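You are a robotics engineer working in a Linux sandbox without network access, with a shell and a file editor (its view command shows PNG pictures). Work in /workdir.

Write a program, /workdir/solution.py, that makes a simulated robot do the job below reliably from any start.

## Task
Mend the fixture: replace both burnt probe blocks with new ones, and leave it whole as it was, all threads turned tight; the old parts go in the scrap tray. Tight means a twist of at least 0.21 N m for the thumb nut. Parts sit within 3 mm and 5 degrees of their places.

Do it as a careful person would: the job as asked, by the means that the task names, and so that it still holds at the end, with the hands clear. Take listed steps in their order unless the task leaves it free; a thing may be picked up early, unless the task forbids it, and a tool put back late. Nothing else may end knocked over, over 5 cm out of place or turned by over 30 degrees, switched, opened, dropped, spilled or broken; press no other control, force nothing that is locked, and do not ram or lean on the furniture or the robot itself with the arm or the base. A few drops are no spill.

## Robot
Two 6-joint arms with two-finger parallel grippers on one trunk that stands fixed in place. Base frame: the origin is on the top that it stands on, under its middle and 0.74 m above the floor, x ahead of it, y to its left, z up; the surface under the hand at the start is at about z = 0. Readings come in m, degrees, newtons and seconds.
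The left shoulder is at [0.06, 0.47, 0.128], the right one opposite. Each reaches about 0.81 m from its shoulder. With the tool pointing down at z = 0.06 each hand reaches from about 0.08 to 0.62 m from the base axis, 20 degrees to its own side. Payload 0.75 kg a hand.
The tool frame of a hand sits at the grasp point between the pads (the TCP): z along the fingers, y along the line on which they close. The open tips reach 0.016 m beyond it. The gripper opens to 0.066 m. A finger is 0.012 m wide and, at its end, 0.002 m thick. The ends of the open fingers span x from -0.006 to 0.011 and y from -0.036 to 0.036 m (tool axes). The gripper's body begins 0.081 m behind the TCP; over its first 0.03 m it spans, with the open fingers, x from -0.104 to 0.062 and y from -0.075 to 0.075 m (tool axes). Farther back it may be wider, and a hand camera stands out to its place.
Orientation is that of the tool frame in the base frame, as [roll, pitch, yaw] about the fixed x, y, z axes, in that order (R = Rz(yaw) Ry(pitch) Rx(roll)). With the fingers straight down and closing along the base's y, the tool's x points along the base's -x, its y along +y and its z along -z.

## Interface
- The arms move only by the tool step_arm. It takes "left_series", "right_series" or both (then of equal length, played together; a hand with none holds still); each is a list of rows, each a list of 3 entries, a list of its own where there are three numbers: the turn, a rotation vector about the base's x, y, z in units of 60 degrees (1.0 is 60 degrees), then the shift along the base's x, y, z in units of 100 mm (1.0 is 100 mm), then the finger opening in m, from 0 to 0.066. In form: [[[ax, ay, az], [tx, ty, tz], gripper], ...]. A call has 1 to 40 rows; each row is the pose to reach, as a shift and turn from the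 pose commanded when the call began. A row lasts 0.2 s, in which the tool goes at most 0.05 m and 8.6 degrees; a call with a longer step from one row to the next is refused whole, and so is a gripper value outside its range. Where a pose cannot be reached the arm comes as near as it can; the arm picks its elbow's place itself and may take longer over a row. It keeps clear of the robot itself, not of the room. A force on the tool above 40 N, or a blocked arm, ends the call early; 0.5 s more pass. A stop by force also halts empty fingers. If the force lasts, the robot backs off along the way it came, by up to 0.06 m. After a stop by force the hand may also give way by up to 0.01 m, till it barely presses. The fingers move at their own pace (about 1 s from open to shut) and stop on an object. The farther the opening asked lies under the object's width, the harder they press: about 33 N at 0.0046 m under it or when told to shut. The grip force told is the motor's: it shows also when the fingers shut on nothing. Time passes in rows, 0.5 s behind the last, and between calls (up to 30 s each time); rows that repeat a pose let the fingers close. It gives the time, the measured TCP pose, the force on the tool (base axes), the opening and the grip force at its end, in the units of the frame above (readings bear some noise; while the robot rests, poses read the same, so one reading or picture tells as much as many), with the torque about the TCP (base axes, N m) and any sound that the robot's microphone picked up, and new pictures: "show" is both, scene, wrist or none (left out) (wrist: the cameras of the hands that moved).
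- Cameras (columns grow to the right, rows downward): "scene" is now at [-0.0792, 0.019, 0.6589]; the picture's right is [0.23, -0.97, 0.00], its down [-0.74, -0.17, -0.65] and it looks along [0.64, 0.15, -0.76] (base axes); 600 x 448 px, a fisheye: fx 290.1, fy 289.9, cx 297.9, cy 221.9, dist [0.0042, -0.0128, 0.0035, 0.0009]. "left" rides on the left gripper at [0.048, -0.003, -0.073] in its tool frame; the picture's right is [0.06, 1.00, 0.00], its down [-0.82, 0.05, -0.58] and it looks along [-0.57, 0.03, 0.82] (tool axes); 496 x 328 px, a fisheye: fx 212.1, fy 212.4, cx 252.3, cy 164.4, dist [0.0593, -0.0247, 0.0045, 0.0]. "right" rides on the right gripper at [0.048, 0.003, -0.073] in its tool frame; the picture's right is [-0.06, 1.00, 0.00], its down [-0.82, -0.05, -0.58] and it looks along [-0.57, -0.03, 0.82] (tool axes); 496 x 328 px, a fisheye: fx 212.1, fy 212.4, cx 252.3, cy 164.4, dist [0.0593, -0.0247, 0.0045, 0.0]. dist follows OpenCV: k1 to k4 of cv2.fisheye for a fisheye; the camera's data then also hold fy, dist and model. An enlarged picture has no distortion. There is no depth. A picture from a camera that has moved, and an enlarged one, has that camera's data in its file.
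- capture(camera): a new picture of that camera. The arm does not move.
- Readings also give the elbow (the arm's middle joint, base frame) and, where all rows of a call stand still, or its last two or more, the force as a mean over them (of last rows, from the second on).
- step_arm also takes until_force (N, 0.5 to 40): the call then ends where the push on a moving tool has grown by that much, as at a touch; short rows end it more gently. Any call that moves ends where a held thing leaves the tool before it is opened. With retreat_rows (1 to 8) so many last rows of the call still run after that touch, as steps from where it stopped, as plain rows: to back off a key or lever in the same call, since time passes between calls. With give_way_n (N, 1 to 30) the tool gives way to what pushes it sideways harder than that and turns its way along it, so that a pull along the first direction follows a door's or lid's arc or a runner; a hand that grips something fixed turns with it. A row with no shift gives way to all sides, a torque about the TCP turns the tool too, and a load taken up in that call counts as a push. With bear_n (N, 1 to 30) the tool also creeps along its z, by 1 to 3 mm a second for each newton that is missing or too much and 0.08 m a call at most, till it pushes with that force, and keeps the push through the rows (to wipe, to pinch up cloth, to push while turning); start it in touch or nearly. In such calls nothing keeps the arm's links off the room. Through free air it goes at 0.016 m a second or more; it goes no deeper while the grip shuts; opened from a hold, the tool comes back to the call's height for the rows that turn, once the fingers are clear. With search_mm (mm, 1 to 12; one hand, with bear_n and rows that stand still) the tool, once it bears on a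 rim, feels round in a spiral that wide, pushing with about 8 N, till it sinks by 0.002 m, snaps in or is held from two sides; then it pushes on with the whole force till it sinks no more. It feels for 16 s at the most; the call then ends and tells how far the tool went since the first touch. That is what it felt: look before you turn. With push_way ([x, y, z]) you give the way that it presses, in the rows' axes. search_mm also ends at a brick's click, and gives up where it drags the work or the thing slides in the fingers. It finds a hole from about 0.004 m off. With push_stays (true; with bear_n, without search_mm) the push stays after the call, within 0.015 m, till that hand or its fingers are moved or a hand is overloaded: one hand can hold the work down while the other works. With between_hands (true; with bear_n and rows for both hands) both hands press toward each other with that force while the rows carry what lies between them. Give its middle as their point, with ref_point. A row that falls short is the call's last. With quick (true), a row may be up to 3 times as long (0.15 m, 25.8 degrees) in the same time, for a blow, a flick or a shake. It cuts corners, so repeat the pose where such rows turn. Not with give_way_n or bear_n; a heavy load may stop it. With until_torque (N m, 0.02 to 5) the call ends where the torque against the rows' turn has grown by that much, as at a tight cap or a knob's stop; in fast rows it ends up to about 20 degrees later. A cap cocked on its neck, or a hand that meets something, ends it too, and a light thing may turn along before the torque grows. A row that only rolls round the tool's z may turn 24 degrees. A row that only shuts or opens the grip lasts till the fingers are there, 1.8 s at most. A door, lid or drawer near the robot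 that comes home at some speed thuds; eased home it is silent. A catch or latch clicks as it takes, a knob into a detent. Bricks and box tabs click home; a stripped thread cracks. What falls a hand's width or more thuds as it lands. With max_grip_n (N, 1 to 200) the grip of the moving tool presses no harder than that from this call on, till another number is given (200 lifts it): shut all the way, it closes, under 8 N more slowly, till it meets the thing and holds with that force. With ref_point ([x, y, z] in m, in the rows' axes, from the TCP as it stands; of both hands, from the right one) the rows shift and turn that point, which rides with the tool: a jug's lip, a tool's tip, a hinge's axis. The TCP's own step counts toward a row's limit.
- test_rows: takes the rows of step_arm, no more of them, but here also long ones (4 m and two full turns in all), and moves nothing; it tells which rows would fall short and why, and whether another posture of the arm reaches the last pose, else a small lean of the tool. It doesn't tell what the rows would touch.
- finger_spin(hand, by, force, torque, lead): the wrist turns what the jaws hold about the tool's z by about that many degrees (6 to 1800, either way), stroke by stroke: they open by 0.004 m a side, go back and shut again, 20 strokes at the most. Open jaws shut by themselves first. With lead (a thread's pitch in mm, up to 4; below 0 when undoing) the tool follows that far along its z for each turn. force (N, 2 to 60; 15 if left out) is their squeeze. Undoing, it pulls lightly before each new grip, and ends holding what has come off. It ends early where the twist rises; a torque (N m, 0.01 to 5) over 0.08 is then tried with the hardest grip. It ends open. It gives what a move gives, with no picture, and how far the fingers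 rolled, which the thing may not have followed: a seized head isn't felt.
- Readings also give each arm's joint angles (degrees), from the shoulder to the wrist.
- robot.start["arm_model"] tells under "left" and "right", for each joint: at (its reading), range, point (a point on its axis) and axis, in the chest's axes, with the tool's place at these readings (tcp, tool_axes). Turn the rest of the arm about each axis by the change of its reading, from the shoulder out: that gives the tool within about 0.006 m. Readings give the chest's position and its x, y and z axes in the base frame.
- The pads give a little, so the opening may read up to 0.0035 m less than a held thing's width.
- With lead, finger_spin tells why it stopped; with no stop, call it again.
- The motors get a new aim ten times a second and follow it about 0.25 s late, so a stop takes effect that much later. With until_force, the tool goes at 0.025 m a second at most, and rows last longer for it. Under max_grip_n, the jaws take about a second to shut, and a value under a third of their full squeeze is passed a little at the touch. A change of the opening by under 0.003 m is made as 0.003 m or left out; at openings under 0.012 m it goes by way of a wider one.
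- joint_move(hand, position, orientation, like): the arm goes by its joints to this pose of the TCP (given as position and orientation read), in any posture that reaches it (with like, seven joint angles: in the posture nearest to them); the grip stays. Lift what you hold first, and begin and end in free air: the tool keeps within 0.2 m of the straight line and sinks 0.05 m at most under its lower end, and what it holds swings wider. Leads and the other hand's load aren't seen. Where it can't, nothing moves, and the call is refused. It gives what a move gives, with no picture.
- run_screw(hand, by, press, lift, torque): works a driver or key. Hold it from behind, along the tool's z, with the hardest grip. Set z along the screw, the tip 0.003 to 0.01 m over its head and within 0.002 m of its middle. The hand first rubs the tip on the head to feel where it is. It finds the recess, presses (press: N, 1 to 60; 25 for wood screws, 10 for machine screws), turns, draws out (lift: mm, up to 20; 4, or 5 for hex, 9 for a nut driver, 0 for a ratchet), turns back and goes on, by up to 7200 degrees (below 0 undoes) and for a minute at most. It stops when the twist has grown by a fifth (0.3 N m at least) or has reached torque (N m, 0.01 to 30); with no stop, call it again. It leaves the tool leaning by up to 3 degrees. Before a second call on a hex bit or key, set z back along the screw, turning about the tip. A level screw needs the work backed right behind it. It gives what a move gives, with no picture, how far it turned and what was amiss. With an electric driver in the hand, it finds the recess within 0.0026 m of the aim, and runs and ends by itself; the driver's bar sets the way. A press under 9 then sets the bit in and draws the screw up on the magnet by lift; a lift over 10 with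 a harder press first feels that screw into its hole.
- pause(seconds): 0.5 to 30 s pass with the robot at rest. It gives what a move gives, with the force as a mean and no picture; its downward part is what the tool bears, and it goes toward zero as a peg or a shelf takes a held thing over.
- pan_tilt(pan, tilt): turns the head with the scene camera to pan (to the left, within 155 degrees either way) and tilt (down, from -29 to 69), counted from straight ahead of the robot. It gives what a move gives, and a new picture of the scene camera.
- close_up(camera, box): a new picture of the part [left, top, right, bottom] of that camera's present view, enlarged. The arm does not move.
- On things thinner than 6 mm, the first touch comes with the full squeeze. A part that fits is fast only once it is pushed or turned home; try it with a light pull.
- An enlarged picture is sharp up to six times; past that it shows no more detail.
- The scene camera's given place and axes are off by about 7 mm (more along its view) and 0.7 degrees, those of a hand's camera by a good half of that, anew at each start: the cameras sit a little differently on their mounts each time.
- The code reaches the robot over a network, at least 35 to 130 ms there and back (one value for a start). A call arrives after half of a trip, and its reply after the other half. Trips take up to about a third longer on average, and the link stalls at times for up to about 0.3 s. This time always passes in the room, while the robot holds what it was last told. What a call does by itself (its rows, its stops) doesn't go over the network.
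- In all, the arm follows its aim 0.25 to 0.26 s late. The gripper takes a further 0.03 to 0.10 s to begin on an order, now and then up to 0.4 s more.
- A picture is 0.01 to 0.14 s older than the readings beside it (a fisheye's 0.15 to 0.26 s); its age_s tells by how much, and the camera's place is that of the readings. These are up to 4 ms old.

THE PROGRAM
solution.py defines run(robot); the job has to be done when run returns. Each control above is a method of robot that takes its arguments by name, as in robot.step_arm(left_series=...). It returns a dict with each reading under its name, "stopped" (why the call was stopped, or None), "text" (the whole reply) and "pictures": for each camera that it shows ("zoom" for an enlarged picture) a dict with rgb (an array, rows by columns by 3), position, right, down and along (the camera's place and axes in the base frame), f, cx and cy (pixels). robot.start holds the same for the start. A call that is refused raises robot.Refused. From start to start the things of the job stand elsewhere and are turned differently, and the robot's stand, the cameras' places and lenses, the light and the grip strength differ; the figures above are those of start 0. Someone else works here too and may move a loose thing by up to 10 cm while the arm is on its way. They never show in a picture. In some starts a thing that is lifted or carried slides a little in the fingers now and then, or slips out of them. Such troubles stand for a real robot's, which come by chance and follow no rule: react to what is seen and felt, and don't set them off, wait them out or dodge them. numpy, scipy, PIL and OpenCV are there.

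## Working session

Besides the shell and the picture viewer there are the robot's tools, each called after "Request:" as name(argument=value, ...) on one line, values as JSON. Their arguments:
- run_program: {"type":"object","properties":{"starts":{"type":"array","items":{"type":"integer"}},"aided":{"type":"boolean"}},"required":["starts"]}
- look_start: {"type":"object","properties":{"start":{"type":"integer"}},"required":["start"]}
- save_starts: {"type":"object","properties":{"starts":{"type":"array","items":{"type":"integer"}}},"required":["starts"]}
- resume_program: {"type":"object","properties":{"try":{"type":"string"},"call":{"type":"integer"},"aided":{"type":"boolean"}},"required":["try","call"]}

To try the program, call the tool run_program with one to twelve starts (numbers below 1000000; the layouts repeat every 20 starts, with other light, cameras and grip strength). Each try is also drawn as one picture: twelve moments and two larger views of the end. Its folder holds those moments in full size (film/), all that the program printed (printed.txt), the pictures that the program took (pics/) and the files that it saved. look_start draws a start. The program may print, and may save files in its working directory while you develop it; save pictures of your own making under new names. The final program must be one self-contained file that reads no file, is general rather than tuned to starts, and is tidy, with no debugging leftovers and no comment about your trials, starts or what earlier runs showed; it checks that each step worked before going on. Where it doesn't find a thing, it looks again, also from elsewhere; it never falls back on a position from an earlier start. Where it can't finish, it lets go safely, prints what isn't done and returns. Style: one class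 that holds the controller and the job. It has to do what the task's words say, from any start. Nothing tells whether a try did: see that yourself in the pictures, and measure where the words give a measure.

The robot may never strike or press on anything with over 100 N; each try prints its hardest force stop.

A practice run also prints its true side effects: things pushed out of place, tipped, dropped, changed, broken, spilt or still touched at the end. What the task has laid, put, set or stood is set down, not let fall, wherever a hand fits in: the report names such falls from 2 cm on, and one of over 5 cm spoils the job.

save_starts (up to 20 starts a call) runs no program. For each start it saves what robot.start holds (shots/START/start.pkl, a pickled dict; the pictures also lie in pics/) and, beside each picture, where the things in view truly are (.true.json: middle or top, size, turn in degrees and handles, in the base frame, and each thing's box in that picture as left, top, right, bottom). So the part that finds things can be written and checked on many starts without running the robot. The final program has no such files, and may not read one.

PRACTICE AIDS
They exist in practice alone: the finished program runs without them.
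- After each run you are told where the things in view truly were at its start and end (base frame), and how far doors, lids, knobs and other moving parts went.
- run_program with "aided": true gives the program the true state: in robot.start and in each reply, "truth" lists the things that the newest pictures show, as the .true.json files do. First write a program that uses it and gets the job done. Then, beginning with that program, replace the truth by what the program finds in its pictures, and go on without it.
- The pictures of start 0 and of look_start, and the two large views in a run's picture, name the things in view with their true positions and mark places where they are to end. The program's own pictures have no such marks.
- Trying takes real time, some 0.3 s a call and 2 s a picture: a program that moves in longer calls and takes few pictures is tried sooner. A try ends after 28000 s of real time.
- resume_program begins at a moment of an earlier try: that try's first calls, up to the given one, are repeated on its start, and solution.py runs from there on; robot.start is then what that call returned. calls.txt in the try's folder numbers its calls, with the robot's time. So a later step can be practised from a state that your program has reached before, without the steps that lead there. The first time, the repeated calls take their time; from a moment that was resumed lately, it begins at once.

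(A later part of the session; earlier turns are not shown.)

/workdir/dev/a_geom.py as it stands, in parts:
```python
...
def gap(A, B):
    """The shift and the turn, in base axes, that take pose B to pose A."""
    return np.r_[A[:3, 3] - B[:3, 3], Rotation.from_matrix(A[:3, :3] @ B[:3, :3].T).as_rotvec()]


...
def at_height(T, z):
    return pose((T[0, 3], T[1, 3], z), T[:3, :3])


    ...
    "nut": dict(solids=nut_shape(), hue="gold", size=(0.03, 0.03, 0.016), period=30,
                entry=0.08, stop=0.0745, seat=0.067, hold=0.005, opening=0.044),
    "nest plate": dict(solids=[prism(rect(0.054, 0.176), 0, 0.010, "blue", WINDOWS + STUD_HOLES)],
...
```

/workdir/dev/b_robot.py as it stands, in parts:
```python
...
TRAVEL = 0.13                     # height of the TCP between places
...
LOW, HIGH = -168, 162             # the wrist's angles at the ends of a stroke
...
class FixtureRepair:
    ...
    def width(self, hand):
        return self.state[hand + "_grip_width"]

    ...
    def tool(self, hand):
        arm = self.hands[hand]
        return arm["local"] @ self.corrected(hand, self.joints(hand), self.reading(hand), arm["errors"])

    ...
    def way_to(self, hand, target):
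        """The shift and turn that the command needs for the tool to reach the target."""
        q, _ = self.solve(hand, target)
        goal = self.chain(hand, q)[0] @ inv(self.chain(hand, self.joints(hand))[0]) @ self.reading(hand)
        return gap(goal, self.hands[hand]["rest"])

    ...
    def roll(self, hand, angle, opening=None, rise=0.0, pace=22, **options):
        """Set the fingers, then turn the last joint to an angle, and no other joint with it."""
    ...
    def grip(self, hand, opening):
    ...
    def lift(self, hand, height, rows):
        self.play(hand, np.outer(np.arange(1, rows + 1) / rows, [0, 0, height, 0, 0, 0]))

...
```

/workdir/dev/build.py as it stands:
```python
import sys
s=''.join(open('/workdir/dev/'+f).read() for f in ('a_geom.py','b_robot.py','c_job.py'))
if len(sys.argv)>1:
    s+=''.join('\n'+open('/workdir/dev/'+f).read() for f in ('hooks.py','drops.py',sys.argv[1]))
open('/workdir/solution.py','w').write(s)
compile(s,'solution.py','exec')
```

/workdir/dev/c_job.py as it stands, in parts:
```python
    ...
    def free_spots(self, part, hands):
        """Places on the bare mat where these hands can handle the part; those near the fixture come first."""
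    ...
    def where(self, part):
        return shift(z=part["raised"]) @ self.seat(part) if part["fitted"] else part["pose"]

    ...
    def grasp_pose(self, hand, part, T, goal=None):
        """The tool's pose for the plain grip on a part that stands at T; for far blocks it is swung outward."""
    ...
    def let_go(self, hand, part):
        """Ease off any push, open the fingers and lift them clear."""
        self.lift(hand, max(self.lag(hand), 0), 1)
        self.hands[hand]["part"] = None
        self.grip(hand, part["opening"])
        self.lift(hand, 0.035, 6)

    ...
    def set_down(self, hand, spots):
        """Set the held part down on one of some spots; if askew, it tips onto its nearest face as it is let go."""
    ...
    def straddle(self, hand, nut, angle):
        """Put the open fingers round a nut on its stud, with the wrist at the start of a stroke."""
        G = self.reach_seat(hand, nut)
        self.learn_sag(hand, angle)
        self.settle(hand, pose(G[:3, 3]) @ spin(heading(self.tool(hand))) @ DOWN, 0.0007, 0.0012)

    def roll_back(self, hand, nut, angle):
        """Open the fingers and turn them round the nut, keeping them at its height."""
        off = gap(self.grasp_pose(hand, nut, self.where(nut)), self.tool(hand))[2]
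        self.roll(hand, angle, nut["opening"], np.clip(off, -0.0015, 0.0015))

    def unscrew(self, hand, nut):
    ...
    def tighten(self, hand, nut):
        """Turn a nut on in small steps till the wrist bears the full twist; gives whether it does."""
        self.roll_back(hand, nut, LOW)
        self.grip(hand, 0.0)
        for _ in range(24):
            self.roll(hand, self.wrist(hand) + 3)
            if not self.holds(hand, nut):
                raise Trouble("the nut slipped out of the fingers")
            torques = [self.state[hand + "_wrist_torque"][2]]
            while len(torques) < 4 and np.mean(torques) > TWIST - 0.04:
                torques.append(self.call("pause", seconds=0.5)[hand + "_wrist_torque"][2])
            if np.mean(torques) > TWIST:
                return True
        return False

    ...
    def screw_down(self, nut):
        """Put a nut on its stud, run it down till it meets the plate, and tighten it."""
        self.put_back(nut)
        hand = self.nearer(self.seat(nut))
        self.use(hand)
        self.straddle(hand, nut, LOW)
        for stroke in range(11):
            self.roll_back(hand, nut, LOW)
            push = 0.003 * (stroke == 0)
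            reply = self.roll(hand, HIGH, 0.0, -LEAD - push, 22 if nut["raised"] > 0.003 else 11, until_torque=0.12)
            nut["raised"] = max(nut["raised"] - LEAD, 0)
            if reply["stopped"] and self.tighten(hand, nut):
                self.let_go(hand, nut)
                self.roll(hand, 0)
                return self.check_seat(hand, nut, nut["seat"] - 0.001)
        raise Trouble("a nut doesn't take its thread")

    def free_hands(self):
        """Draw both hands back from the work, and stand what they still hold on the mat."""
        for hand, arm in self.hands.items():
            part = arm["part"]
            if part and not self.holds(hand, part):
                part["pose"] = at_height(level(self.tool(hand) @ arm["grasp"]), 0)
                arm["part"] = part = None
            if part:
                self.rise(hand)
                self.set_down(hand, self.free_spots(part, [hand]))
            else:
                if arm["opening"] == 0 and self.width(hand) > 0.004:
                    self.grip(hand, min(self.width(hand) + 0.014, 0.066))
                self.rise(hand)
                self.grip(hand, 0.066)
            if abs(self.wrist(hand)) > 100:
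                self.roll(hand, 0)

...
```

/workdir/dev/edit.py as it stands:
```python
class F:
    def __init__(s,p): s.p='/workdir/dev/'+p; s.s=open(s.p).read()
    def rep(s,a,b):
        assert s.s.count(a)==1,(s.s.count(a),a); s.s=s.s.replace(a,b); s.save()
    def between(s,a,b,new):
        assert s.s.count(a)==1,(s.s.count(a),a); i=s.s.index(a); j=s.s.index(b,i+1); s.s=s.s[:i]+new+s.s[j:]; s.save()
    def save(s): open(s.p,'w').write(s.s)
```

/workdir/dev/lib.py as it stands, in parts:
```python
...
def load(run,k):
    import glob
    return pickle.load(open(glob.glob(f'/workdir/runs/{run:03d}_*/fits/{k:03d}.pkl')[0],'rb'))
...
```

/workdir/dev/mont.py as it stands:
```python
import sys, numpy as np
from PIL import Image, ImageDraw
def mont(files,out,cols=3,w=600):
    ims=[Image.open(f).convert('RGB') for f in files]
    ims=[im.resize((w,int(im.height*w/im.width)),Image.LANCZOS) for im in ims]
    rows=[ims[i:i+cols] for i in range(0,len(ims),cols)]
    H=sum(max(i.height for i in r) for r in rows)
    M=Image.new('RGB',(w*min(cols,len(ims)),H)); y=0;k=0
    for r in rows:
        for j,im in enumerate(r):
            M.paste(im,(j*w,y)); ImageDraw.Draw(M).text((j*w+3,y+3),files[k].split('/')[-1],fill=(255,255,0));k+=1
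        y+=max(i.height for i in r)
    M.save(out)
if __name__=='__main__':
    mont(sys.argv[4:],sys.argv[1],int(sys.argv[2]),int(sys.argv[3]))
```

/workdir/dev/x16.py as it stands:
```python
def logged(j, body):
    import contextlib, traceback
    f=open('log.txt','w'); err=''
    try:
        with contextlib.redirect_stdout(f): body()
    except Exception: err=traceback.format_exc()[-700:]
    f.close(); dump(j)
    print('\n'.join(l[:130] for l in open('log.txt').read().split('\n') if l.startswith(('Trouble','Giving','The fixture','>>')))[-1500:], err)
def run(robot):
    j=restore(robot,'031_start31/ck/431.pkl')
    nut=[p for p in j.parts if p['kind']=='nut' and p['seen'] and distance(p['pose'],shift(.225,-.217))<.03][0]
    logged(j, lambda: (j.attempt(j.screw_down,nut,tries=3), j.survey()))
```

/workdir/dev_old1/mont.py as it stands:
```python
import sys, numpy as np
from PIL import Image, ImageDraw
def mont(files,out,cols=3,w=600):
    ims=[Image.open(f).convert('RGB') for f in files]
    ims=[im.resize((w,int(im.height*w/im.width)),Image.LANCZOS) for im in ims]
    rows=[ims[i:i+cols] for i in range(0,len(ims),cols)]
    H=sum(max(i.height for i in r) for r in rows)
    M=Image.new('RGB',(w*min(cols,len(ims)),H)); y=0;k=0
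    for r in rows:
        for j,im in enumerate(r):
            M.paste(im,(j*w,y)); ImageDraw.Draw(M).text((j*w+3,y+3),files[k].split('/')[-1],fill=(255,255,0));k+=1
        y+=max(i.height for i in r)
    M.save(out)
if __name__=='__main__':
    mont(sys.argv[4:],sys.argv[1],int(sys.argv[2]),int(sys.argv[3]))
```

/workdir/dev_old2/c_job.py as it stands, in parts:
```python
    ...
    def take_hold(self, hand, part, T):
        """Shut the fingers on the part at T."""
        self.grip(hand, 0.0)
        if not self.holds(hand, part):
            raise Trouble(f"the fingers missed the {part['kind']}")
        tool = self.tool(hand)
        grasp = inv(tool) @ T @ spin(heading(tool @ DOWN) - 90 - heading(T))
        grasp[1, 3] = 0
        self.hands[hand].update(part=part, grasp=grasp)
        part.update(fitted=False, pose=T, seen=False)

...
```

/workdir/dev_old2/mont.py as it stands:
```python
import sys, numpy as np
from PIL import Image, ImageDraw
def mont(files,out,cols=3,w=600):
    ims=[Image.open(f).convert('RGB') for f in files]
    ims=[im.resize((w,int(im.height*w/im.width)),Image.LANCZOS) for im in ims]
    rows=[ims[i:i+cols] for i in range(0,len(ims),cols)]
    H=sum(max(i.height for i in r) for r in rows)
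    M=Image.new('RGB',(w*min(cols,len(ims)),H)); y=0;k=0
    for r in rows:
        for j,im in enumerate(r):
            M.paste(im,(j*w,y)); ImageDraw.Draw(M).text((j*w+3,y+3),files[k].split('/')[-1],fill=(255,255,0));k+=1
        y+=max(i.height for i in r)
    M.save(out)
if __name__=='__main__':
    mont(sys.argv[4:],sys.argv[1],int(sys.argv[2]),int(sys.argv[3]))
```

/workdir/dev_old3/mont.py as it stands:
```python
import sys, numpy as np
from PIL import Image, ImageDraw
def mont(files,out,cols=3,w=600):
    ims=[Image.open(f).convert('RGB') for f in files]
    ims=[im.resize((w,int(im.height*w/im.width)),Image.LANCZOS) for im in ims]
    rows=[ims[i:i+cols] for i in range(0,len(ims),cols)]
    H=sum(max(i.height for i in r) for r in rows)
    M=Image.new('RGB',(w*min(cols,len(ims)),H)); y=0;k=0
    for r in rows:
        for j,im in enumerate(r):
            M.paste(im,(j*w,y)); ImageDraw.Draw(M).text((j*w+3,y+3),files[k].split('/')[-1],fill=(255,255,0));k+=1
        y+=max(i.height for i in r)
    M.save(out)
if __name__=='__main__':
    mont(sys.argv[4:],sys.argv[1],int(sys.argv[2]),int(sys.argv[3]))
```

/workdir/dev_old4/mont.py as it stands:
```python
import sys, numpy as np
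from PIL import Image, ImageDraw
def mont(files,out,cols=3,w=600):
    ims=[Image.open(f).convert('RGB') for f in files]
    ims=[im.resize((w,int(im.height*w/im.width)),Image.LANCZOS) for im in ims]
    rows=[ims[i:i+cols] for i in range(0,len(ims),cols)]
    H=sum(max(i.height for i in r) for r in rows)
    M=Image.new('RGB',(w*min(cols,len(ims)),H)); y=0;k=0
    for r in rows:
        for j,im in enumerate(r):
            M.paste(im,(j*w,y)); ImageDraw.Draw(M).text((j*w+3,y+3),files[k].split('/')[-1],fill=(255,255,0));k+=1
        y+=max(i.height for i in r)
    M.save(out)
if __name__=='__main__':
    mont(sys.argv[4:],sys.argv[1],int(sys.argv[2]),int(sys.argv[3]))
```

```bash
cd /workdir; cut -c1-200 runs/034_start31/log.txt; cat > /tmp/lg.py <<'E'
import pickle,sys,numpy as np
np.set_printoptions(precision=1,suppress=True,linewidth=200)
L=pickle.load(open(f'/workdir/runs/{sys.argv[1]}/log.pkl','rb')); base=int(sys.argv[2]); h=sys.argv[3]
for n in range(int(sys.argv[4]),int(sys.argv[5])+1):
    c,k,r=L[n-base-1]
    if h+'_series' in k or c=='pause':
        rows=k.get(h+'_series',[[[0]*3,[0]*3,0]])
        print(n,c[:5],len(rows),'last',(np.array(rows[-1][0])*60),(np.array(rows[-1][1])*100),rows[-1][2],'p',np.array(r[h+'_position'])*1000,'j6',r[h+'_joint angles'][-1],'w',r[h+'_grip_width'],'F',r[h+'_wrist_force'],'Tz',r[h+'_wrist_torque'][2],(r['stopped'] or '')[:60])
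E
```

```text
   [436] fit#1 sight_loose share 0.88 d [-0.4  -0.02 -0.06 -0.01 -0.03  0.71] [ 225. -219.   -8.] lean 0 merit 0.55
   [436] fit#2 sight_loose share 1.00 d [ 0.04 -0.02 -0.13  0.01 -0.01 -0.29] [ 225. -219.   13.] lean 180 merit 0.68
   [436] search_view nut True [ 225.23 -218.73   13.39] lean 180 heading 45
   [436] choose_grasp [ 231.45 -212.59   12.56] pitch 26 heading 45 roll -0 need -154 (0.044, False)
   [442] t=1030.7 settle right n=2 ok=True miss [-0.43 -1.22 -1.27 -0.09  0.47  0.11]
   [443] fit#3 sight_loose share 1.00 d [-0.46  0.14 -3.06 -0.01  0.05  0.07] [ 225. -219.   16.] lean 180 merit 0.57
   [447] t=1044.2 settle right n=4 ok=True miss [ 1.    1.19  1.8   0.17 -0.19 -0.08]
== [449] t=1047.8 pick_up ['right', 'nut'] -> False
   [449] choose_landing [  48. -180.] lean 105 tool pitch -50 heading 0
   [453] fit#4 sight_held share 1.00 d [-0.24  0.03  0.43  0.05  0.59 -5.46]
   [453] sight_held tips in part [-3.33 -0.36 12.95] pitch -155.3 heading 5.0
   [455] t=1063.5 settle right n=2 ok=True miss [-0.25 -0.42 -0.9  -0.02 -0.06 -0.12]
   [458] lower 0.8 lag 3.3
== [461] t=1075.7 set_down ['right'] -> 
   [465] fit#5 sight_loose share 0.25 d [-0.33  0.85 -1.49 -0.04 -0.75  0.08] [  21. -170.   15.] lean 89 merit 0.14
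   [465] fit#6 sight_loose share 1.00 d [-0.38 -0.92  0.04  0.05 -0.01 -0.02] [  17. -173.   -3.] lean 0 merit 0.62
   [465] fit#7 sight_loose share 1.00 d [-0.24 -1.03  0.27  0.02  0.03 -4.28] [  17. -173.   -3.] lean 1 merit 0.62
   [465] search_view nut True [  17.34 -173.49   -3.18] lean 0 heading 22
   [465] choose_grasp [  17.34 -173.49   17.82] pitch 0 heading 112 roll 0 need 0 (0.044, True)
   [470] t=1096.9 settle right n=2 ok=True miss [ 0.13 -0.35 -0.14 -0.16 -0.17  0.18]
   [471] fit#8 sight_loose share 1.00 d [-0.36 -0.42  0.93  0.09 -0.02  1.84] [  18. -173.   -2.] lean 0 merit 0.63
   [472] t=1101.8 settle right n=1 ok=True miss [ 0.4   0.36  0.91  0.28  0.06 -0.05]
== [474] t=1105.1 pick_up ['right', 'nut'] -> True
   [478] fit#9 sight_held share 1.00 d [ 0.05 -0.11 -0.62  0.01 -0.38  1.15]
   [478] sight_held tips in part [-0.19  0.06  5.16] pitch 0.2 heading 91.1
   [480] t=1119.4 settle right n=2 ok=True miss [ 1.07  1.32  0.36  0.31 -0.07  0.05]
   [481] fit#10 sight_held share 0.94 d [-0.07  0.03  0.03  0.02 -0.36  0.29]
   [481] sight_held tips in part [-0.18 -0.    5.16] pitch 0.6 heading 91.4
   [481] fit#11 sight_fixture share 0.93 d [ 0.19  0.37 -0.39  0.33 -0.18  0.11]
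   [481] fit#12 sight_fixture share 1.00 d [ 0.04  0.1  -0.   -0.09  0.01 -0.02]
   [484] t=1132.0 settle right n=3 ok=True miss [ 0.21  0.11 -0.08 -0.06  0.15 -0.13]
   [487] lower -0.9 lag 5.1
   [487] insert [ 1.21  0.68 -0.87  0.56 -0.19  0.07] lag 5.1
   [488] fit#13 sight_held share 0.94 d [-0.15 -0.06 -0.28 -0.    0.42 -1.83]
   [488] sight_held tips in part [-0.12 -0.15  4.9 ] pitch 0.1 heading 89.6
== [491] t=1144.8 put_on ['right', 'nut'] -> 
   [492] fit#14 sight_fixture share 0.90 d [ 0.08 -0.23 -0.16 -0.05  0.07  0.  ]
   [492] fit#15 sight_fixture share 1.00 d [ 0.04  0.08  0.01 -0.06  0.01 -0.03]
   [492] fit#16 sight_seated share 0.99 d [ 0.33  0.08  0.47 -0.35  0.08 -0.17]
   [492] sight_seated nut True raised 7.5
== [492] t=1144.8 put_back ['nut'] -> 
   [495] fit#17 sight_fixture share 0.92 d [-0.03  0.15 -0.32  0.06  0.02 -0.06]
   [495] fit#18 sight_fixture share 1.00 d [ 0.04  0.08  0.01 -0.03  0.01 -0.03]
   [496] t=1152.8 settle right n=1 ok=True miss [ 0.09 -0.62 -0.21 -0.07  0.03 -0.17]
   [497] fit#19 sight_fixture share 0.94 d [-0.16 -0.18  0.21  0.04  0.01  0.09]
   [497] fit#20 sight_fixture share 1.00 d [ 0.02  0.09  0.06 -0.05  0.   -0.02]
   [498] t=1158.1 settle right n=1 ok=True miss [ 0.17 -0.67  0.58  0.09  0.04 -0.13]
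   [503] t=1176.8 settle right n=4 ok=True miss [ 0.06  0.02 -0.22  0.01  0.14 -0.12]
== [503] t=1176.8 straddle ['right', 'nut'] -> 
   [504] roll_back raised 7.5 off [ 0.06  0.12 -0.02] lean 179.9
   [506] roll_back raised 6.3 off [0.24 1.84 0.65] lean 179.3
   [508] roll_back raised 5.2 off [0.94 1.14 0.28] lean 179.8
   [510] roll_back raised 4.0 off [ 0.94  1.65 -0.06] lean 179.3
   [512] roll_back raised 2.9 off [-0.28  2.26 -0.91] lean 179.5
   [514] roll_back raised 1.7 off [-0.37  1.47 -1.58] lean 179.8
   [516] roll_back raised 0.6 off [ 0.73  0.58 -1.54] lean 179.8
   [517] STOPPED step_arm stopped in row 25 (right hand): the torque grew by the amount asked; the commanded pose is
   [518] STOPPED step_arm stopped in row 13 (right hand): the arm was blocked (hand on something outside); the comma
Trouble: stopped in row 13 (right hand): the arm was blocked (hand on something outside); the commanded pose is now the measured one.
   [520] STOPPED step_arm stopped in row 5 (right hand): the force on the tool passed its limit at 60 N (the reading
Trouble: stopped in row 5 (right hand): the force on the tool passed its limit at 60 N (the readings are from after the stop); the commanded pose is now the measured one.
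   [522] STOPPED step_arm stopped in row 5 (right hand): the force on the tool passed its limit at 56 N (the reading
Trouble: stopped in row 5 (right hand): the force on the tool passed its limit at 56 N (the readings are from after the stop); the commanded pose is now the measured one.
```

```bash
cd /workdir; python3 /tmp/lg.py 034_start31 431 right 503 522; ls runs/034_start31/film; python3 - <<'E'
import pickle
L=pickle.load(open('/workdir/runs/034_start31/log.pkl','rb'))
for n in (516,517,518,519,520): 
    c,k,r=L[n-432]; print(n,r['right_joint angles'],r['right_orientation'],r['right_wrist_torque'],r['right_finger_force'])
print(L[518-432][2]['text'][:600]); print(L[520-432][2]['text'][:600])
E
```

```text
503 step_ 17 last [ 0.   0.1 -0.1] [-0.2 -0.1 -0.6] 0.044 p [226.7 -73.8  91.4] j6 -167.3 w 0.0438 F [0.4, 0.8, -0.7] Tz 0.01 
504 step_ 2 last [-0.  -0.   0.7] [0.  0.  0.2] 0.044 p [226.7 -73.7  91.6] j6 -167.7 w 0.0438 F [-0.9, -1.9, -1.6] Tz -0.01 
505 step_ 16 last [   2.3    3.1 -329.7] [ 0.   0.  -4.1] 0.0 p [227.4 -74.   90.8] j6 161.2 w 0.0289 F [1.0, 0.8, 3.8] Tz 0.03 
506 step_ 16 last [ -2.3  -3.1 329.2] [ 0.   0.  -0.3] 0.044 p [226.9 -72.   91.1] j6 -166.9 w 0.0439 F [0.5, 3.1, 1.5] Tz 0.05 
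507 step_ 16 last [   2.3    3.1 -328.9] [ 0.   0.  -1.1] 0.0 p [227.2 -72.   89.5] j6 160.9 w 0.0269 F [1.6, 1.9, 0.1] Tz 0.02 
508 step_ 16 last [ -2.3  -3.1 328.9] [ 0.   0.  -0.2] 0.044 p [227.6 -72.7  89.6] j6 -167.0 w 0.044 F [0.0, -0.7, 1.3] Tz -0.02 
509 step_ 16 last [   2.3    3.1 -329. ] [ 0.   0.  -1.1] 0.0 p [227.5 -71.7  88.5] j6 161.0 w 0.0269 F [1.5, 4.4, -0.6] Tz 0.02 
510 step_ 16 last [ -2.3  -3.1 329. ] [ 0.   0.  -0.3] 0.044 p [227.6 -72.2  88.1] j6 -167.3 w 0.0439 F [-0.1, 1.8, 1.3] Tz 0.03 
511 step_ 16 last [   2.3    3.1 -329.3] [ 0.   0.  -1.1] 0.0 p [227.7 -70.2  87.2] j6 160.8 w 0.0269 F [2.5, 7.1, 0.2] Tz 0.03 
512 step_ 16 last [ -2.3  -3.1 328.8] [ 0.   0.  -0.2] 0.044 p [226.4 -71.6  86.1] j6 -166.6 w 0.0439 F [1.2, 3.5, 1.3] Tz 0.04 
513 step_ 31 last [   2.3    3.1 -328.6] [ 0.   0.  -1.1] 0.0 p [227.8 -70.1  84.7] j6 160.9 w 0.0271 F [3.8, 8.4, -0.6] Tz 0.01 
514 step_ 16 last [ -2.3  -3.1 328.9] [0.  0.  1.2] 0.044 p [226.3 -72.4  84.3] j6 -166.9 w 0.0441 F [2.3, 3.5, -0.1] Tz 0.02 
515 step_ 31 last [   2.3    3.1 -328.9] [ 0.   0.  -1.1] 0.0 p [227.3 -73.   83.3] j6 160.9 w 0.0289 F [0.7, 5.4, 0.2] Tz 0.0 
516 step_ 16 last [ -2.3  -3.1 328.9] [0.  0.  1.4] 0.044 p [227.4 -73.3  83.2] j6 -167.2 w 0.0439 F [1.9, 5.5, -0.3] Tz 0.0 
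517 step_ 31 last [   2.3    3.1 -329.2] [ 0.   0.  -1.1] 0.0 p [225.2 -73.4  82.3] j6 87.3 w 0.0271 F [-0.7, 1.8, 0.7] Tz -0.13 stopped in row 25 (right hand): the torque grew by the amoun
518 step_ 13 last [ -1.1  -1.6 255.3] [0.  0.  1.5] 0.044 p [237.7 -78.2  81.3] j6 -142.7 w 0.0439 F [-2.2, -1.1, 2.3] Tz -0.08 stopped in row 13 (right hand): the arm was blocked (hand on
520 step_ 6 last [0. 0. 0.] [ 0.   0.  48.9] 0.044 p [237.8 -78.6  81.8] j6 -141.5 w 0.0456 F [1.2, 2.3, 5.7] Tz 0.0 stopped in row 5 (right hand): the force on the tool passed 
522 step_ 6 last [0. 0. 0.] [ 0.   0.  48.4] 0.044 p [237.2 -77.3  82.3] j6 -140.8 w 0.0437 F [0.2, 2.6, 1.9] Tz 0.03 stopped in row 5 (right hand): the force on the tool passed 
00_1008s.png
01_1010s.png
02_1010s.png
03_1063s.png
04_1063s.png
05_1124s.png
06_1124s.png
07_1186s.png
08_1186s.png
09_1250s.png
10_1250s.png
11_1252s.png
516 [67.3, 18.7, 0.0, 92.8, -0.4, 68.8, -167.2] [179.6, 0.3, 54.5] [-0.14, 0.02, 0.0] 0.1
517 [67.4, 18.9, 0.0, 92.7, 0.0, 69.2, 87.3] [-179.2, 0.0, 160.0] [-0.12, 0.1, -0.13] 33.2
518 [65.5, 18.9, 0.0, 92.9, 0.3, 68.7, -142.7] [179.9, 0.6, 28.0] [-0.11, -0.5, -0.08] 0.1
519 [65.5, 18.9, 0.0, 92.9, 0.3, 68.7, -142.2] [179.9, 0.6, 27.5] [0.11, -0.37, -0.14] 0.0
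520 [65.6, 19.7, 0.0, 91.6, 0.0, 70.5, -141.5] [178.8, 1.5, 27.0] [-0.1, 0.09, 0.0] 0.1
time_s: 1247.3
left_position: [0.3311, 0.4488, 0.295]
left_orientation: [-171.5, 1.3, 176.9]
left_wrist_force: [0.2, 0.5, 0.1]
left_wrist_torque: [-0.01, 0.03, 0.01]
left_grip_width: 0.0658
left_finger_force: 0.0
left_joint angles: [-1.8, -16.1, 0.0, 94.6, 8.7, 100.8, -3.4]
left_elbow: [0.0341, 0.4692, 0.4331]
right_position: [0.2377, -0.0782, 0.0813]
right_orientation: [179.9, 0.6, 28.0]
right_wrist_force: [-2.2, -1.1, 2.3]
right_wrist_torque: [-0.11, -0.5, -0.08]
right_grip_width: 0.0439
right_finger_force: 0.1
right_joint angles: [65.5, 18.9, 0.0, 92.9, 0.3, 68.7, -142.7]
right_elbow: [0.12
time_s: 1249.5
left_position: [0.3311, 0.4487, 0.295]
left_orientation: [-171.5, 1.3, 176.9]
left_wrist_force: [0.5, 0.0, -0.5]
left_wrist_torque: [0.0, -0.02, -0.03]
left_grip_width: 0.0658
left_finger_force: 0.1
left_joint angles: [-1.8, -16.1, 0.0, 94.6, 8.7, 100.8, -3.4]
left_elbow: [0.0341, 0.4692, 0.4331]
right_position: [0.2378, -0.0786, 0.0818]
right_orientation: [178.8, 1.5, 27.0]
right_wrist_force: [1.2, 2.3, 5.7]
right_wrist_torque: [-0.1, 0.09, 0.0]
right_grip_width: 0.0456
right_finger_force: 0.1
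right_joint angles: [65.6, 19.7, 0.0, 91.6, 0.0, 70.5, -141.5]
right_elbow: [0.1251, 
```

View /workdir/runs/034_start31/film.png

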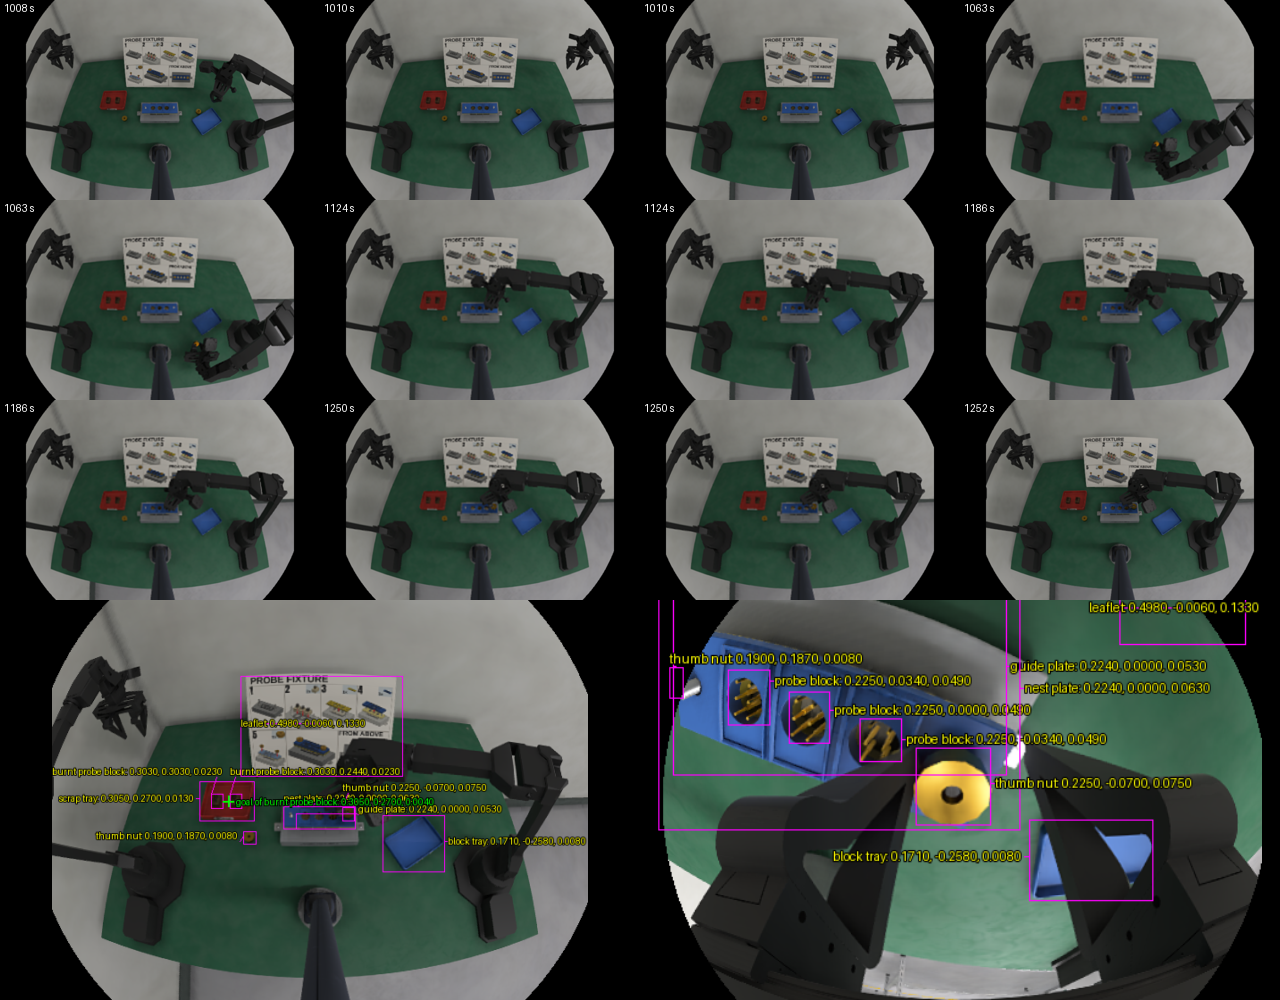

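```bash
cd /workdir/dev
python3 - <<'E'
from edit import F
f=F('a_geom.py')
f.rep("seat=0.067, hold=0.005,","seat=0.067, hold=0.007,")
f=F('c_job.py')
f.rep('''        off = gap(self.grasp_pose(hand, nut, self.where(nut)), self.tool(hand))[2]
        self.roll(hand, angle, nut["opening"], np.clip(off, -0.0015, 0.0015))
''','''        tool = self.tool(hand)
        target = at_height(tool, self.grasp_pose(hand, nut, self.where(nut))[2, 3])
        rise = self.way_to(hand, target)[2] + gap(target, tool)[2] / 2
        self.roll(hand, angle, nut["opening"], np.clip(rise, -0.002, 0.005))
''')
f.rep('''        self.roll_back(hand, nut, LOW)
        self.grip(hand, 0.0)
''','''        self.let_go(hand, nut)
        self.straddle(hand, nut, LOW)
        self.grip(hand, 0.0)
''')
f.rep('''                if arm["opening"] == 0 and self.width(hand) > 0.004:
                    self.grip(hand, min(self.width(hand) + 0.014, 0.066))
                self.rise(hand)
''','''                if self.width(hand) > 0.004:
                    self.grip(hand, min(self.width(hand) + 0.014, 0.066))
                self.rise(hand)
''')
f.rep('''            if part:
                self.rise(hand)
                self.set_down(hand, self.free_spots(part, [hand]))
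            else:
                if self.width(hand) > 0.004:
                    self.grip(hand, min(self.width(hand) + 0.014, 0.066))
                self.rise(hand)
                self.grip(hand, 0.066)
''','''            if not part and self.width(hand) > 0.004:
                self.grip(hand, min(self.width(hand) + 0.014, 0.066))
            if self.tool(hand)[2, 3] < TRAVEL - 0.01:  # slowly at first, in case the fingers are caught
                self.lift(hand, 0.036, 12)
                self.rise(hand)
            if part:
                self.set_down(hand, self.free_spots(part, [hand]))
            self.grip(hand, 0.066)
''')
E
grep -n "def free_hands" -A 22 c_job.py; cd ..; python3 dev/build.py x16.py
```

```text
608:    def free_hands(self):
609-        """Draw both hands back from the work, and stand what they still hold on the mat."""
610-        for hand, arm in self.hands.items():
611-            part = arm["part"]
612-            if part and not self.holds(hand, part):
613-                part["pose"] = at_height(level(self.tool(hand) @ arm["grasp"]), 0)
614-                arm["part"] = part = None
615-            if not part and self.width(hand) > 0.004:
616-                self.grip(hand, min(self.width(hand) + 0.014, 0.066))
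617-            if self.tool(hand)[2, 3] < TRAVEL - 0.01:  # slowly at first, in case the fingers are caught
618-                self.lift(hand, 0.036, 12)
619-                self.rise(hand)
620-            if part:
621-                self.set_down(hand, self.free_spots(part, [hand]))
622-            self.grip(hand, 0.066)
623-            if abs(self.wrist(hand)) > 100:
624-                self.roll(hand, 0)
625-
626-    def attempt(self, step, *parts, tries=8):
627-        """Do a step; after any trouble free the hands, find the step's parts anew and do it again."""
628-        for count in range(tries):
629-            try:
630-                if count:
```

Request:
resume_program(try="031_start31", call=431)

```text
start 31: the program ran to its end; ended at 1339 s after 134 calls; force stops 0; side effects: none; picture: runs/035_start31/film.png
truly, at the start (base frame, m): probe block middle [0.156, -0.232, 0.023], turned -61.0 degrees; probe block middle [0.225, 0.0, 0.049], turned -90.0 degrees; probe block middle [0.185, -0.284, 0.023], turned -61.0 degrees; guide plate middle [0.225, 0.0, 0.053], turned -90.0 degrees; nest plate middle [0.225, 0.0, 0.063], turned -90.0 degrees; thumb nut middle [0.225, 0.07, 0.075], turned -90.0 degrees; thumb nut middle [0.225, -0.07, 0.075], turned -90.0 degrees; burnt probe block middle [0.225, 0.034, 0.049], turned -90.0 degrees; burnt probe block middle [0.225, -0.034, 0.049], turned -90.0 degrees; scrap tray inside top [0.305, 0.27, 0.004], turned -90.0 degrees; leaflet middle [0.498, -0.006, 0.133], turned -91.0 degrees; block tray middle [0.171, -0.258, 0.008], turned -61.0 degrees; scrap tray middle [0.305, 0.27, 0.013], turned -90.0 degrees
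truly, at the end (base frame, m): probe block middle [0.225, 0.034, 0.049], turned -90.0 degrees; probe block middle [0.225, 0.0, 0.049], turned -90.0 degrees; probe block middle [0.225, -0.034, 0.049], turned -90.0 degrees; guide plate middle [0.225, 0.0, 0.053], turned -90.0 degrees; nest plate middle [0.225, 0.0, 0.063], turned -90.0 degrees; thumb nut middle [0.19, 0.187, 0.008], turned -131.0 degrees; thumb nut middle [0.225, -0.07, 0.075], turned 95.0 degrees; burnt probe block middle [0.303, 0.244, 0.023], turned -90.0 degrees; burnt probe block middle [0.303, 0.303, 0.023], turned -90.0 degrees; scrap tray inside top [0.305, 0.27, 0.004], turned -90.0 degrees; scrap tray middle [0.305, 0.27, 0.013], turned -90.0 degrees; block tray middle [0.171, -0.258, 0.008], turned -61.0 degrees
```

```bash
cd /workdir; grep -v 'sight_fixture\|sight_held' runs/035_start31/log.txt | cut -c1-170; python3 /tmp/lg.py 035_start31 431 right 536 565 | cut -c1-170; python3 dev/mont.py /tmp/m.jpg 4 330 $(ls runs/035_start31/pics/*zoom.png | sed -n '2,9p;$p')
```

```text
   [436] fit#1 sight_loose share 0.88 d [-0.41 -0.08  0.2  -0.01 -0.05  0.75] [ 225. -219.   -7.] lean 0 merit 0.55
   [436] fit#2 sight_loose share 1.00 d [ 0.06 -0.04 -0.2  -0.02 -0.02 -0.28] [ 225. -219.   14.] lean 180 merit 0.68
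   [436] search_view nut True [ 225.25 -218.81   13.73] lean 180 heading 45
   [436] choose_grasp [ 231.48 -212.66   12.9 ] pitch 26 heading 45 roll 0 need -154 (0.044, False)
   [442] t=1030.5 settle right n=2 ok=True miss [-0.47 -0.94 -0.98 -0.09 -0.22  0.1 ]
   [443] fit#3 sight_loose share 1.00 d [ 0.06 -0.24 -2.64  0.    0.05 -0.24] [ 225. -219.   16.] lean 180 merit 0.57
   [448] t=1048.3 settle right n=5 ok=True miss [ 1.    1.17  1.69  0.28 -0.07 -0.11]
== [450] t=1051.5 pick_up ['right', 'nut'] -> False
   [450] choose_landing [  48. -180.] lean 104 tool pitch -50 heading 0
   [456] t=1067.1 settle right n=2 ok=True miss [-0.29  1.15 -0.38  0.09  0.11 -0.05]
   [459] lower 0.8 lag 3.9
== [462] t=1079.4 set_down ['right'] -> 
   [466] fit#5 sight_loose share 0.31 d [-0.31  0.64 -1.66 -0.09 -0.83 -0.08] [  22. -179.   15.] lean 89 merit 0.15
   [466] fit#6 sight_loose share 1.00 d [-0.01  0.02  0.06  0.02 -0.01  0.29] [  18. -183.   -2.] lean 0 merit 0.62
   [466] fit#7 sight_loose share 1.00 d [0.   0.03 0.03 0.02 0.   0.36] [  18. -183.   -2.] lean 1 merit 0.62
   [466] search_view nut True [  18.11 -183.37   -2.02] lean 0 heading 130
   [466] choose_grasp [  18.11 -183.37   20.98] pitch 0 heading 100 roll 0 need 0 (0.044, True)
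   [470] t=1098.6 settle right n=2 ok=True miss [ 0.22 -0.08 -0.38 -0.14 -0.01  0.02]
   [471] fit#8 sight_loose share 0.99 d [-0.69  0.61  0.55 -0.04 -0.07 -0.03] [  19. -183.   -1.] lean 0 merit 0.62
   [472] t=1103.5 settle right n=1 ok=True miss [ 0.36  0.43  0.44  0.37 -0.02 -0.04]
== [474] t=1106.7 pick_up ['right', 'nut'] -> True
   [480] t=1120.6 settle right n=2 ok=True miss [ 0.65  1.38  0.7   0.26  0.01 -0.19]
   [486] t=1141.2 settle right n=5 ok=True miss [ 0.65 -0.36 -0.2  -0.06 -0.08  0.07]
   [489] lower -0.1 lag 5.1
   [489] insert [ 1.26  0.71 -0.09  0.45 -0.38 -0.13] lag 5.1
== [493] t=1153.8 put_on ['right', 'nut'] -> 
   [494] fit#16 sight_seated share 0.94 d [ 0.46  0.06  0.19 -0.33  0.13  0.25]
   [494] sight_seated nut True raised 7.2
== [494] t=1153.8 put_back ['nut'] -> 
   [498] t=1161.8 settle right n=1 ok=True miss [-0.26 -0.48  0.24  0.05 -0.17 -0.11]
   [502] t=1174.9 settle right n=3 ok=True miss [ 0.07 -0.32 -1.19 -0.06  0.27 -0.12]
   [508] t=1197.3 settle right n=5 ok=True miss [ 0.77  0.38  0.43  0.19 -0.07 -0.02]
== [508] t=1197.3 straddle ['right', 'nut'] -> 
   [509] roll_back raised 7.2 off [0.77 0.28 0.42] lean 179.9
   [511] roll_back raised 6.0 off [ 0.36 -0.02  0.37] lean 179.8
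   [513] roll_back raised 4.9 off [ 0.67 -0.3   0.41] lean 179.8
   [515] roll_back raised 3.7 off [-0.66 -0.01  0.66] lean 179.8
   [517] roll_back raised 2.6 off [-0.35 -0.2   0.51] lean 179.9
   [519] roll_back raised 1.5 off [-0.45 -0.6   0.04] lean 179.9
   [521] roll_back raised 0.3 off [ 0.34 -0.28 -0.11] lean 180.0
   [522] STOPPED step_arm stopped in row 22 (right hand): the torque grew by the amount asked; the commanded pose is
   [532] t=1288.3 settle right n=4 ok=True miss [-0.21  0.14 -0.04 -0.04 -0.07  0.21]
   [536] t=1301.4 settle right n=3 ok=True miss [ 0.71 -0.3   0.59  0.17 -0.08  0.  ]
   [539] t=1311.8 settle right n=2 ok=True miss [ 0.2   0.21 -0.11 -0.22  0.1  -0.02]
== [539] t=1311.8 straddle ['right', 'nut'] -> 
   [562] fit#27 sight_seated share 0.93 d [ 0.45  0.22  0.13 -0.68  0.14 -0.99]
   [562] sight_seated nut True raised 0.1
== [562] t=1333.7 screw_down ['nut'] -> 
536 step_ 17 last [ 0.  -0.1  0.1] [0.1 0.5 0.5] 0.044 p [227.6 -74.3  86.9] j6 8.3 w 0.0439 F [-0.3, -0.2, -1.2] Tz 0.04 
537 step_ 9 last [ -0.    1.8 176.3] [0. 0. 0.] 0.044 p [226.7 -75.4  89.4] j6 -167.7 w 0.0439 F [-2.3, -4.2, -0.1] Tz 0.01 
538 step_ 17 last [ 1.7 -0.9  0. ] [-0.2  1.2 -3. ] 0.044 p [226.3 -73.6  83. ] j6 -167.7 w 0.0439 F [1.4, 2.3, -0.4] Tz 0.01 
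539 step_ 17 last [ 0.3 -0.  -0.4] [ 0.3 -0.8  3.2] 0.044 p [227.1 -73.8  86.2] j6 -167.5 w 0.0439 F [0.6, 2.2, 0.8] Tz -0.01 
540 step_ 1 last [0. 0. 0.] [0. 0. 0.] 0.0 p [227.4 -73.7  86.2] j6 -167.5 w 0.029 F [0.3, 3.3, 0.5] Tz -0.02 
541 step_ 1 last [ 0.  0. -3.] [0. 0. 0.] 0.0 p [227.4 -73.8  86.2] j6 -166.6 w 0.029 F [-0.7, -2.6, 0.4] Tz 0.21 
542 step_ 1 last [ 0.  0. -3.] [0. 0. 0.] 0.0 p [227.6 -73.4  86.2] j6 -163.5 w 0.0289 F [2.8, 4.5, 2.3] Tz 0.25 
543 step_ 1 last [ 0.  0. -3.] [0. 0. 0.] 0.0 p [227.5 -73.6  86.2] j6 -160.1 w 0.0287 F [0.5, 2.0, 0.8] Tz 0.19 
544 step_ 1 last [ 0.  0. -3.] [0. 0. 0.] 0.0 p [227.5 -73.8  86.3] j6 -155.7 w 0.0282 F [1.3, 3.5, 1.2] Tz -0.08 
545 step_ 1 last [ 0.  0. -3.] [0. 0. 0.] 0.0 p [228.  -73.3  86.1] j6 -152.8 w 0.0276 F [3.0, 6.8, 0.2] Tz 0.03 
546 step_ 1 last [ 0.  0. -3.] [0. 0. 0.] 0.0 p [227.9 -73.4  86.1] j6 -149.7 w 0.0272 F [1.6, 2.0, 0.2] Tz -0.01 
547 step_ 1 last [ 0.  0. -3.] [0. 0. 0.] 0.0 p [227.5 -73.6  86.2] j6 -147.5 w 0.0269 F [1.0, 1.1, 0.1] Tz 0.13 
548 step_ 1 last [ 0.  0. -3.] [0. 0. 0.] 0.0 p [227.  -73.8  86.1] j6 -145.7 w 0.0269 F [2.6, 3.1, -0.9] Tz 0.32 
549 step_ 1 last [ 0.  0. -3.] [0. 0. 0.] 0.0 p [227.  -73.6  86.1] j6 -143.2 w 0.0269 F [3.3, 5.7, 2.7] Tz 0.33 
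550 step_ 1 last [ 0.  0. -3.] [0. 0. 0.] 0.0 p [227.2 -73.5  86.1] j6 -140.5 w 0.0269 F [2.6, 5.4, 1.9] Tz 0.42 
551 pause 1 last [0 0 0] [0 0 0] 0 p [227.2 -73.5  86.1] j6 -140.2 w 0.0269 F [2.1, 4.3, 1.1] Tz 0.38 
552 pause 1 last [0 0 0] [0 0 0] 0 p [227.2 -73.5  86.1] j6 -140.0 w 0.0269 F [2.5, 4.1, 1.0] Tz 0.36 
553 pause 1 last [0 0 0] [0 0 0] 0 p [227.2 -73.5  86.1] j6 -139.8 w 0.0269 F [2.2, 4.6, 0.1] Tz 0.33 
554 step_ 1 last [ 0.  0. -3.] [0. 0. 0.] 0.0 p [227.1 -73.6  86.1] j6 -138.2 w 0.0269 F [0.6, 0.9, 0.3] Tz 0.53 
555 pause 1 last [0 0 0] [0 0 0] 0 p [227.  -73.6  86.1] j6 -137.8 w 0.0269 F [1.2, 0.0, -0.7] Tz 0.5 
556 pause 1 last [0 0 0] [0 0 0] 0 p [227.  -73.6  86.1] j6 -137.5 w 0.0269 F [1.3, -0.4, -0.3] Tz 0.44 
557 pause 1 last [0 0 0] [0 0 0] 0 p [227.  -73.6  86.1] j6 -137.3 w 0.0269 F [1.0, -1.0, -0.2] Tz 0.39 
558 step_ 1 last [0. 0. 0.] [0. 0. 0.] 0.0 p [227.1 -73.6  86.1] j6 -137.1 w 0.0269 F [0.4, 0.1, -1.0] Tz 0.4 
559 step_ 1 last [0. 0. 0.] [0. 0. 0.] 0.044 p [226.9 -73.9  86.1] j6 -134.7 w 0.044 F [-0.2, 0.6, -1.0] Tz -0.03 
560 step_ 6 last [0. 0. 0.] [ 0.  0. 35.] 0.044 p [226.8 -74.4 112.9] j6 -134.6 w 0.044 F [1.0, 0.7, -4.2] Tz 0.0 
561 step_ 7 last [   0.9    0.4 -134.6] [0. 0. 0.] 0.044 p [226.7 -74.1 117.3] j6 -0.2 w 0.044 F [-0.3, 0.4, -1.4] Tz 0.01 
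563 step_ 6 last [0. 0. 0.] [ 0.  0. 53.] 0.044 p [227.1 -72.1 164.6] j6 0.0 w 0.044 F [-0.1, 0.8, -2.8] Tz 0.01 
564 step_ 12 last [  0.3  -0.1 -69.1] [  93.5 -386.1  113.5] 0.044 p [ 319.2 -454.8  291.6] j6 5.0 w 0.044 F [-3.3, 0.0, -3.8] Tz 0.01 
```

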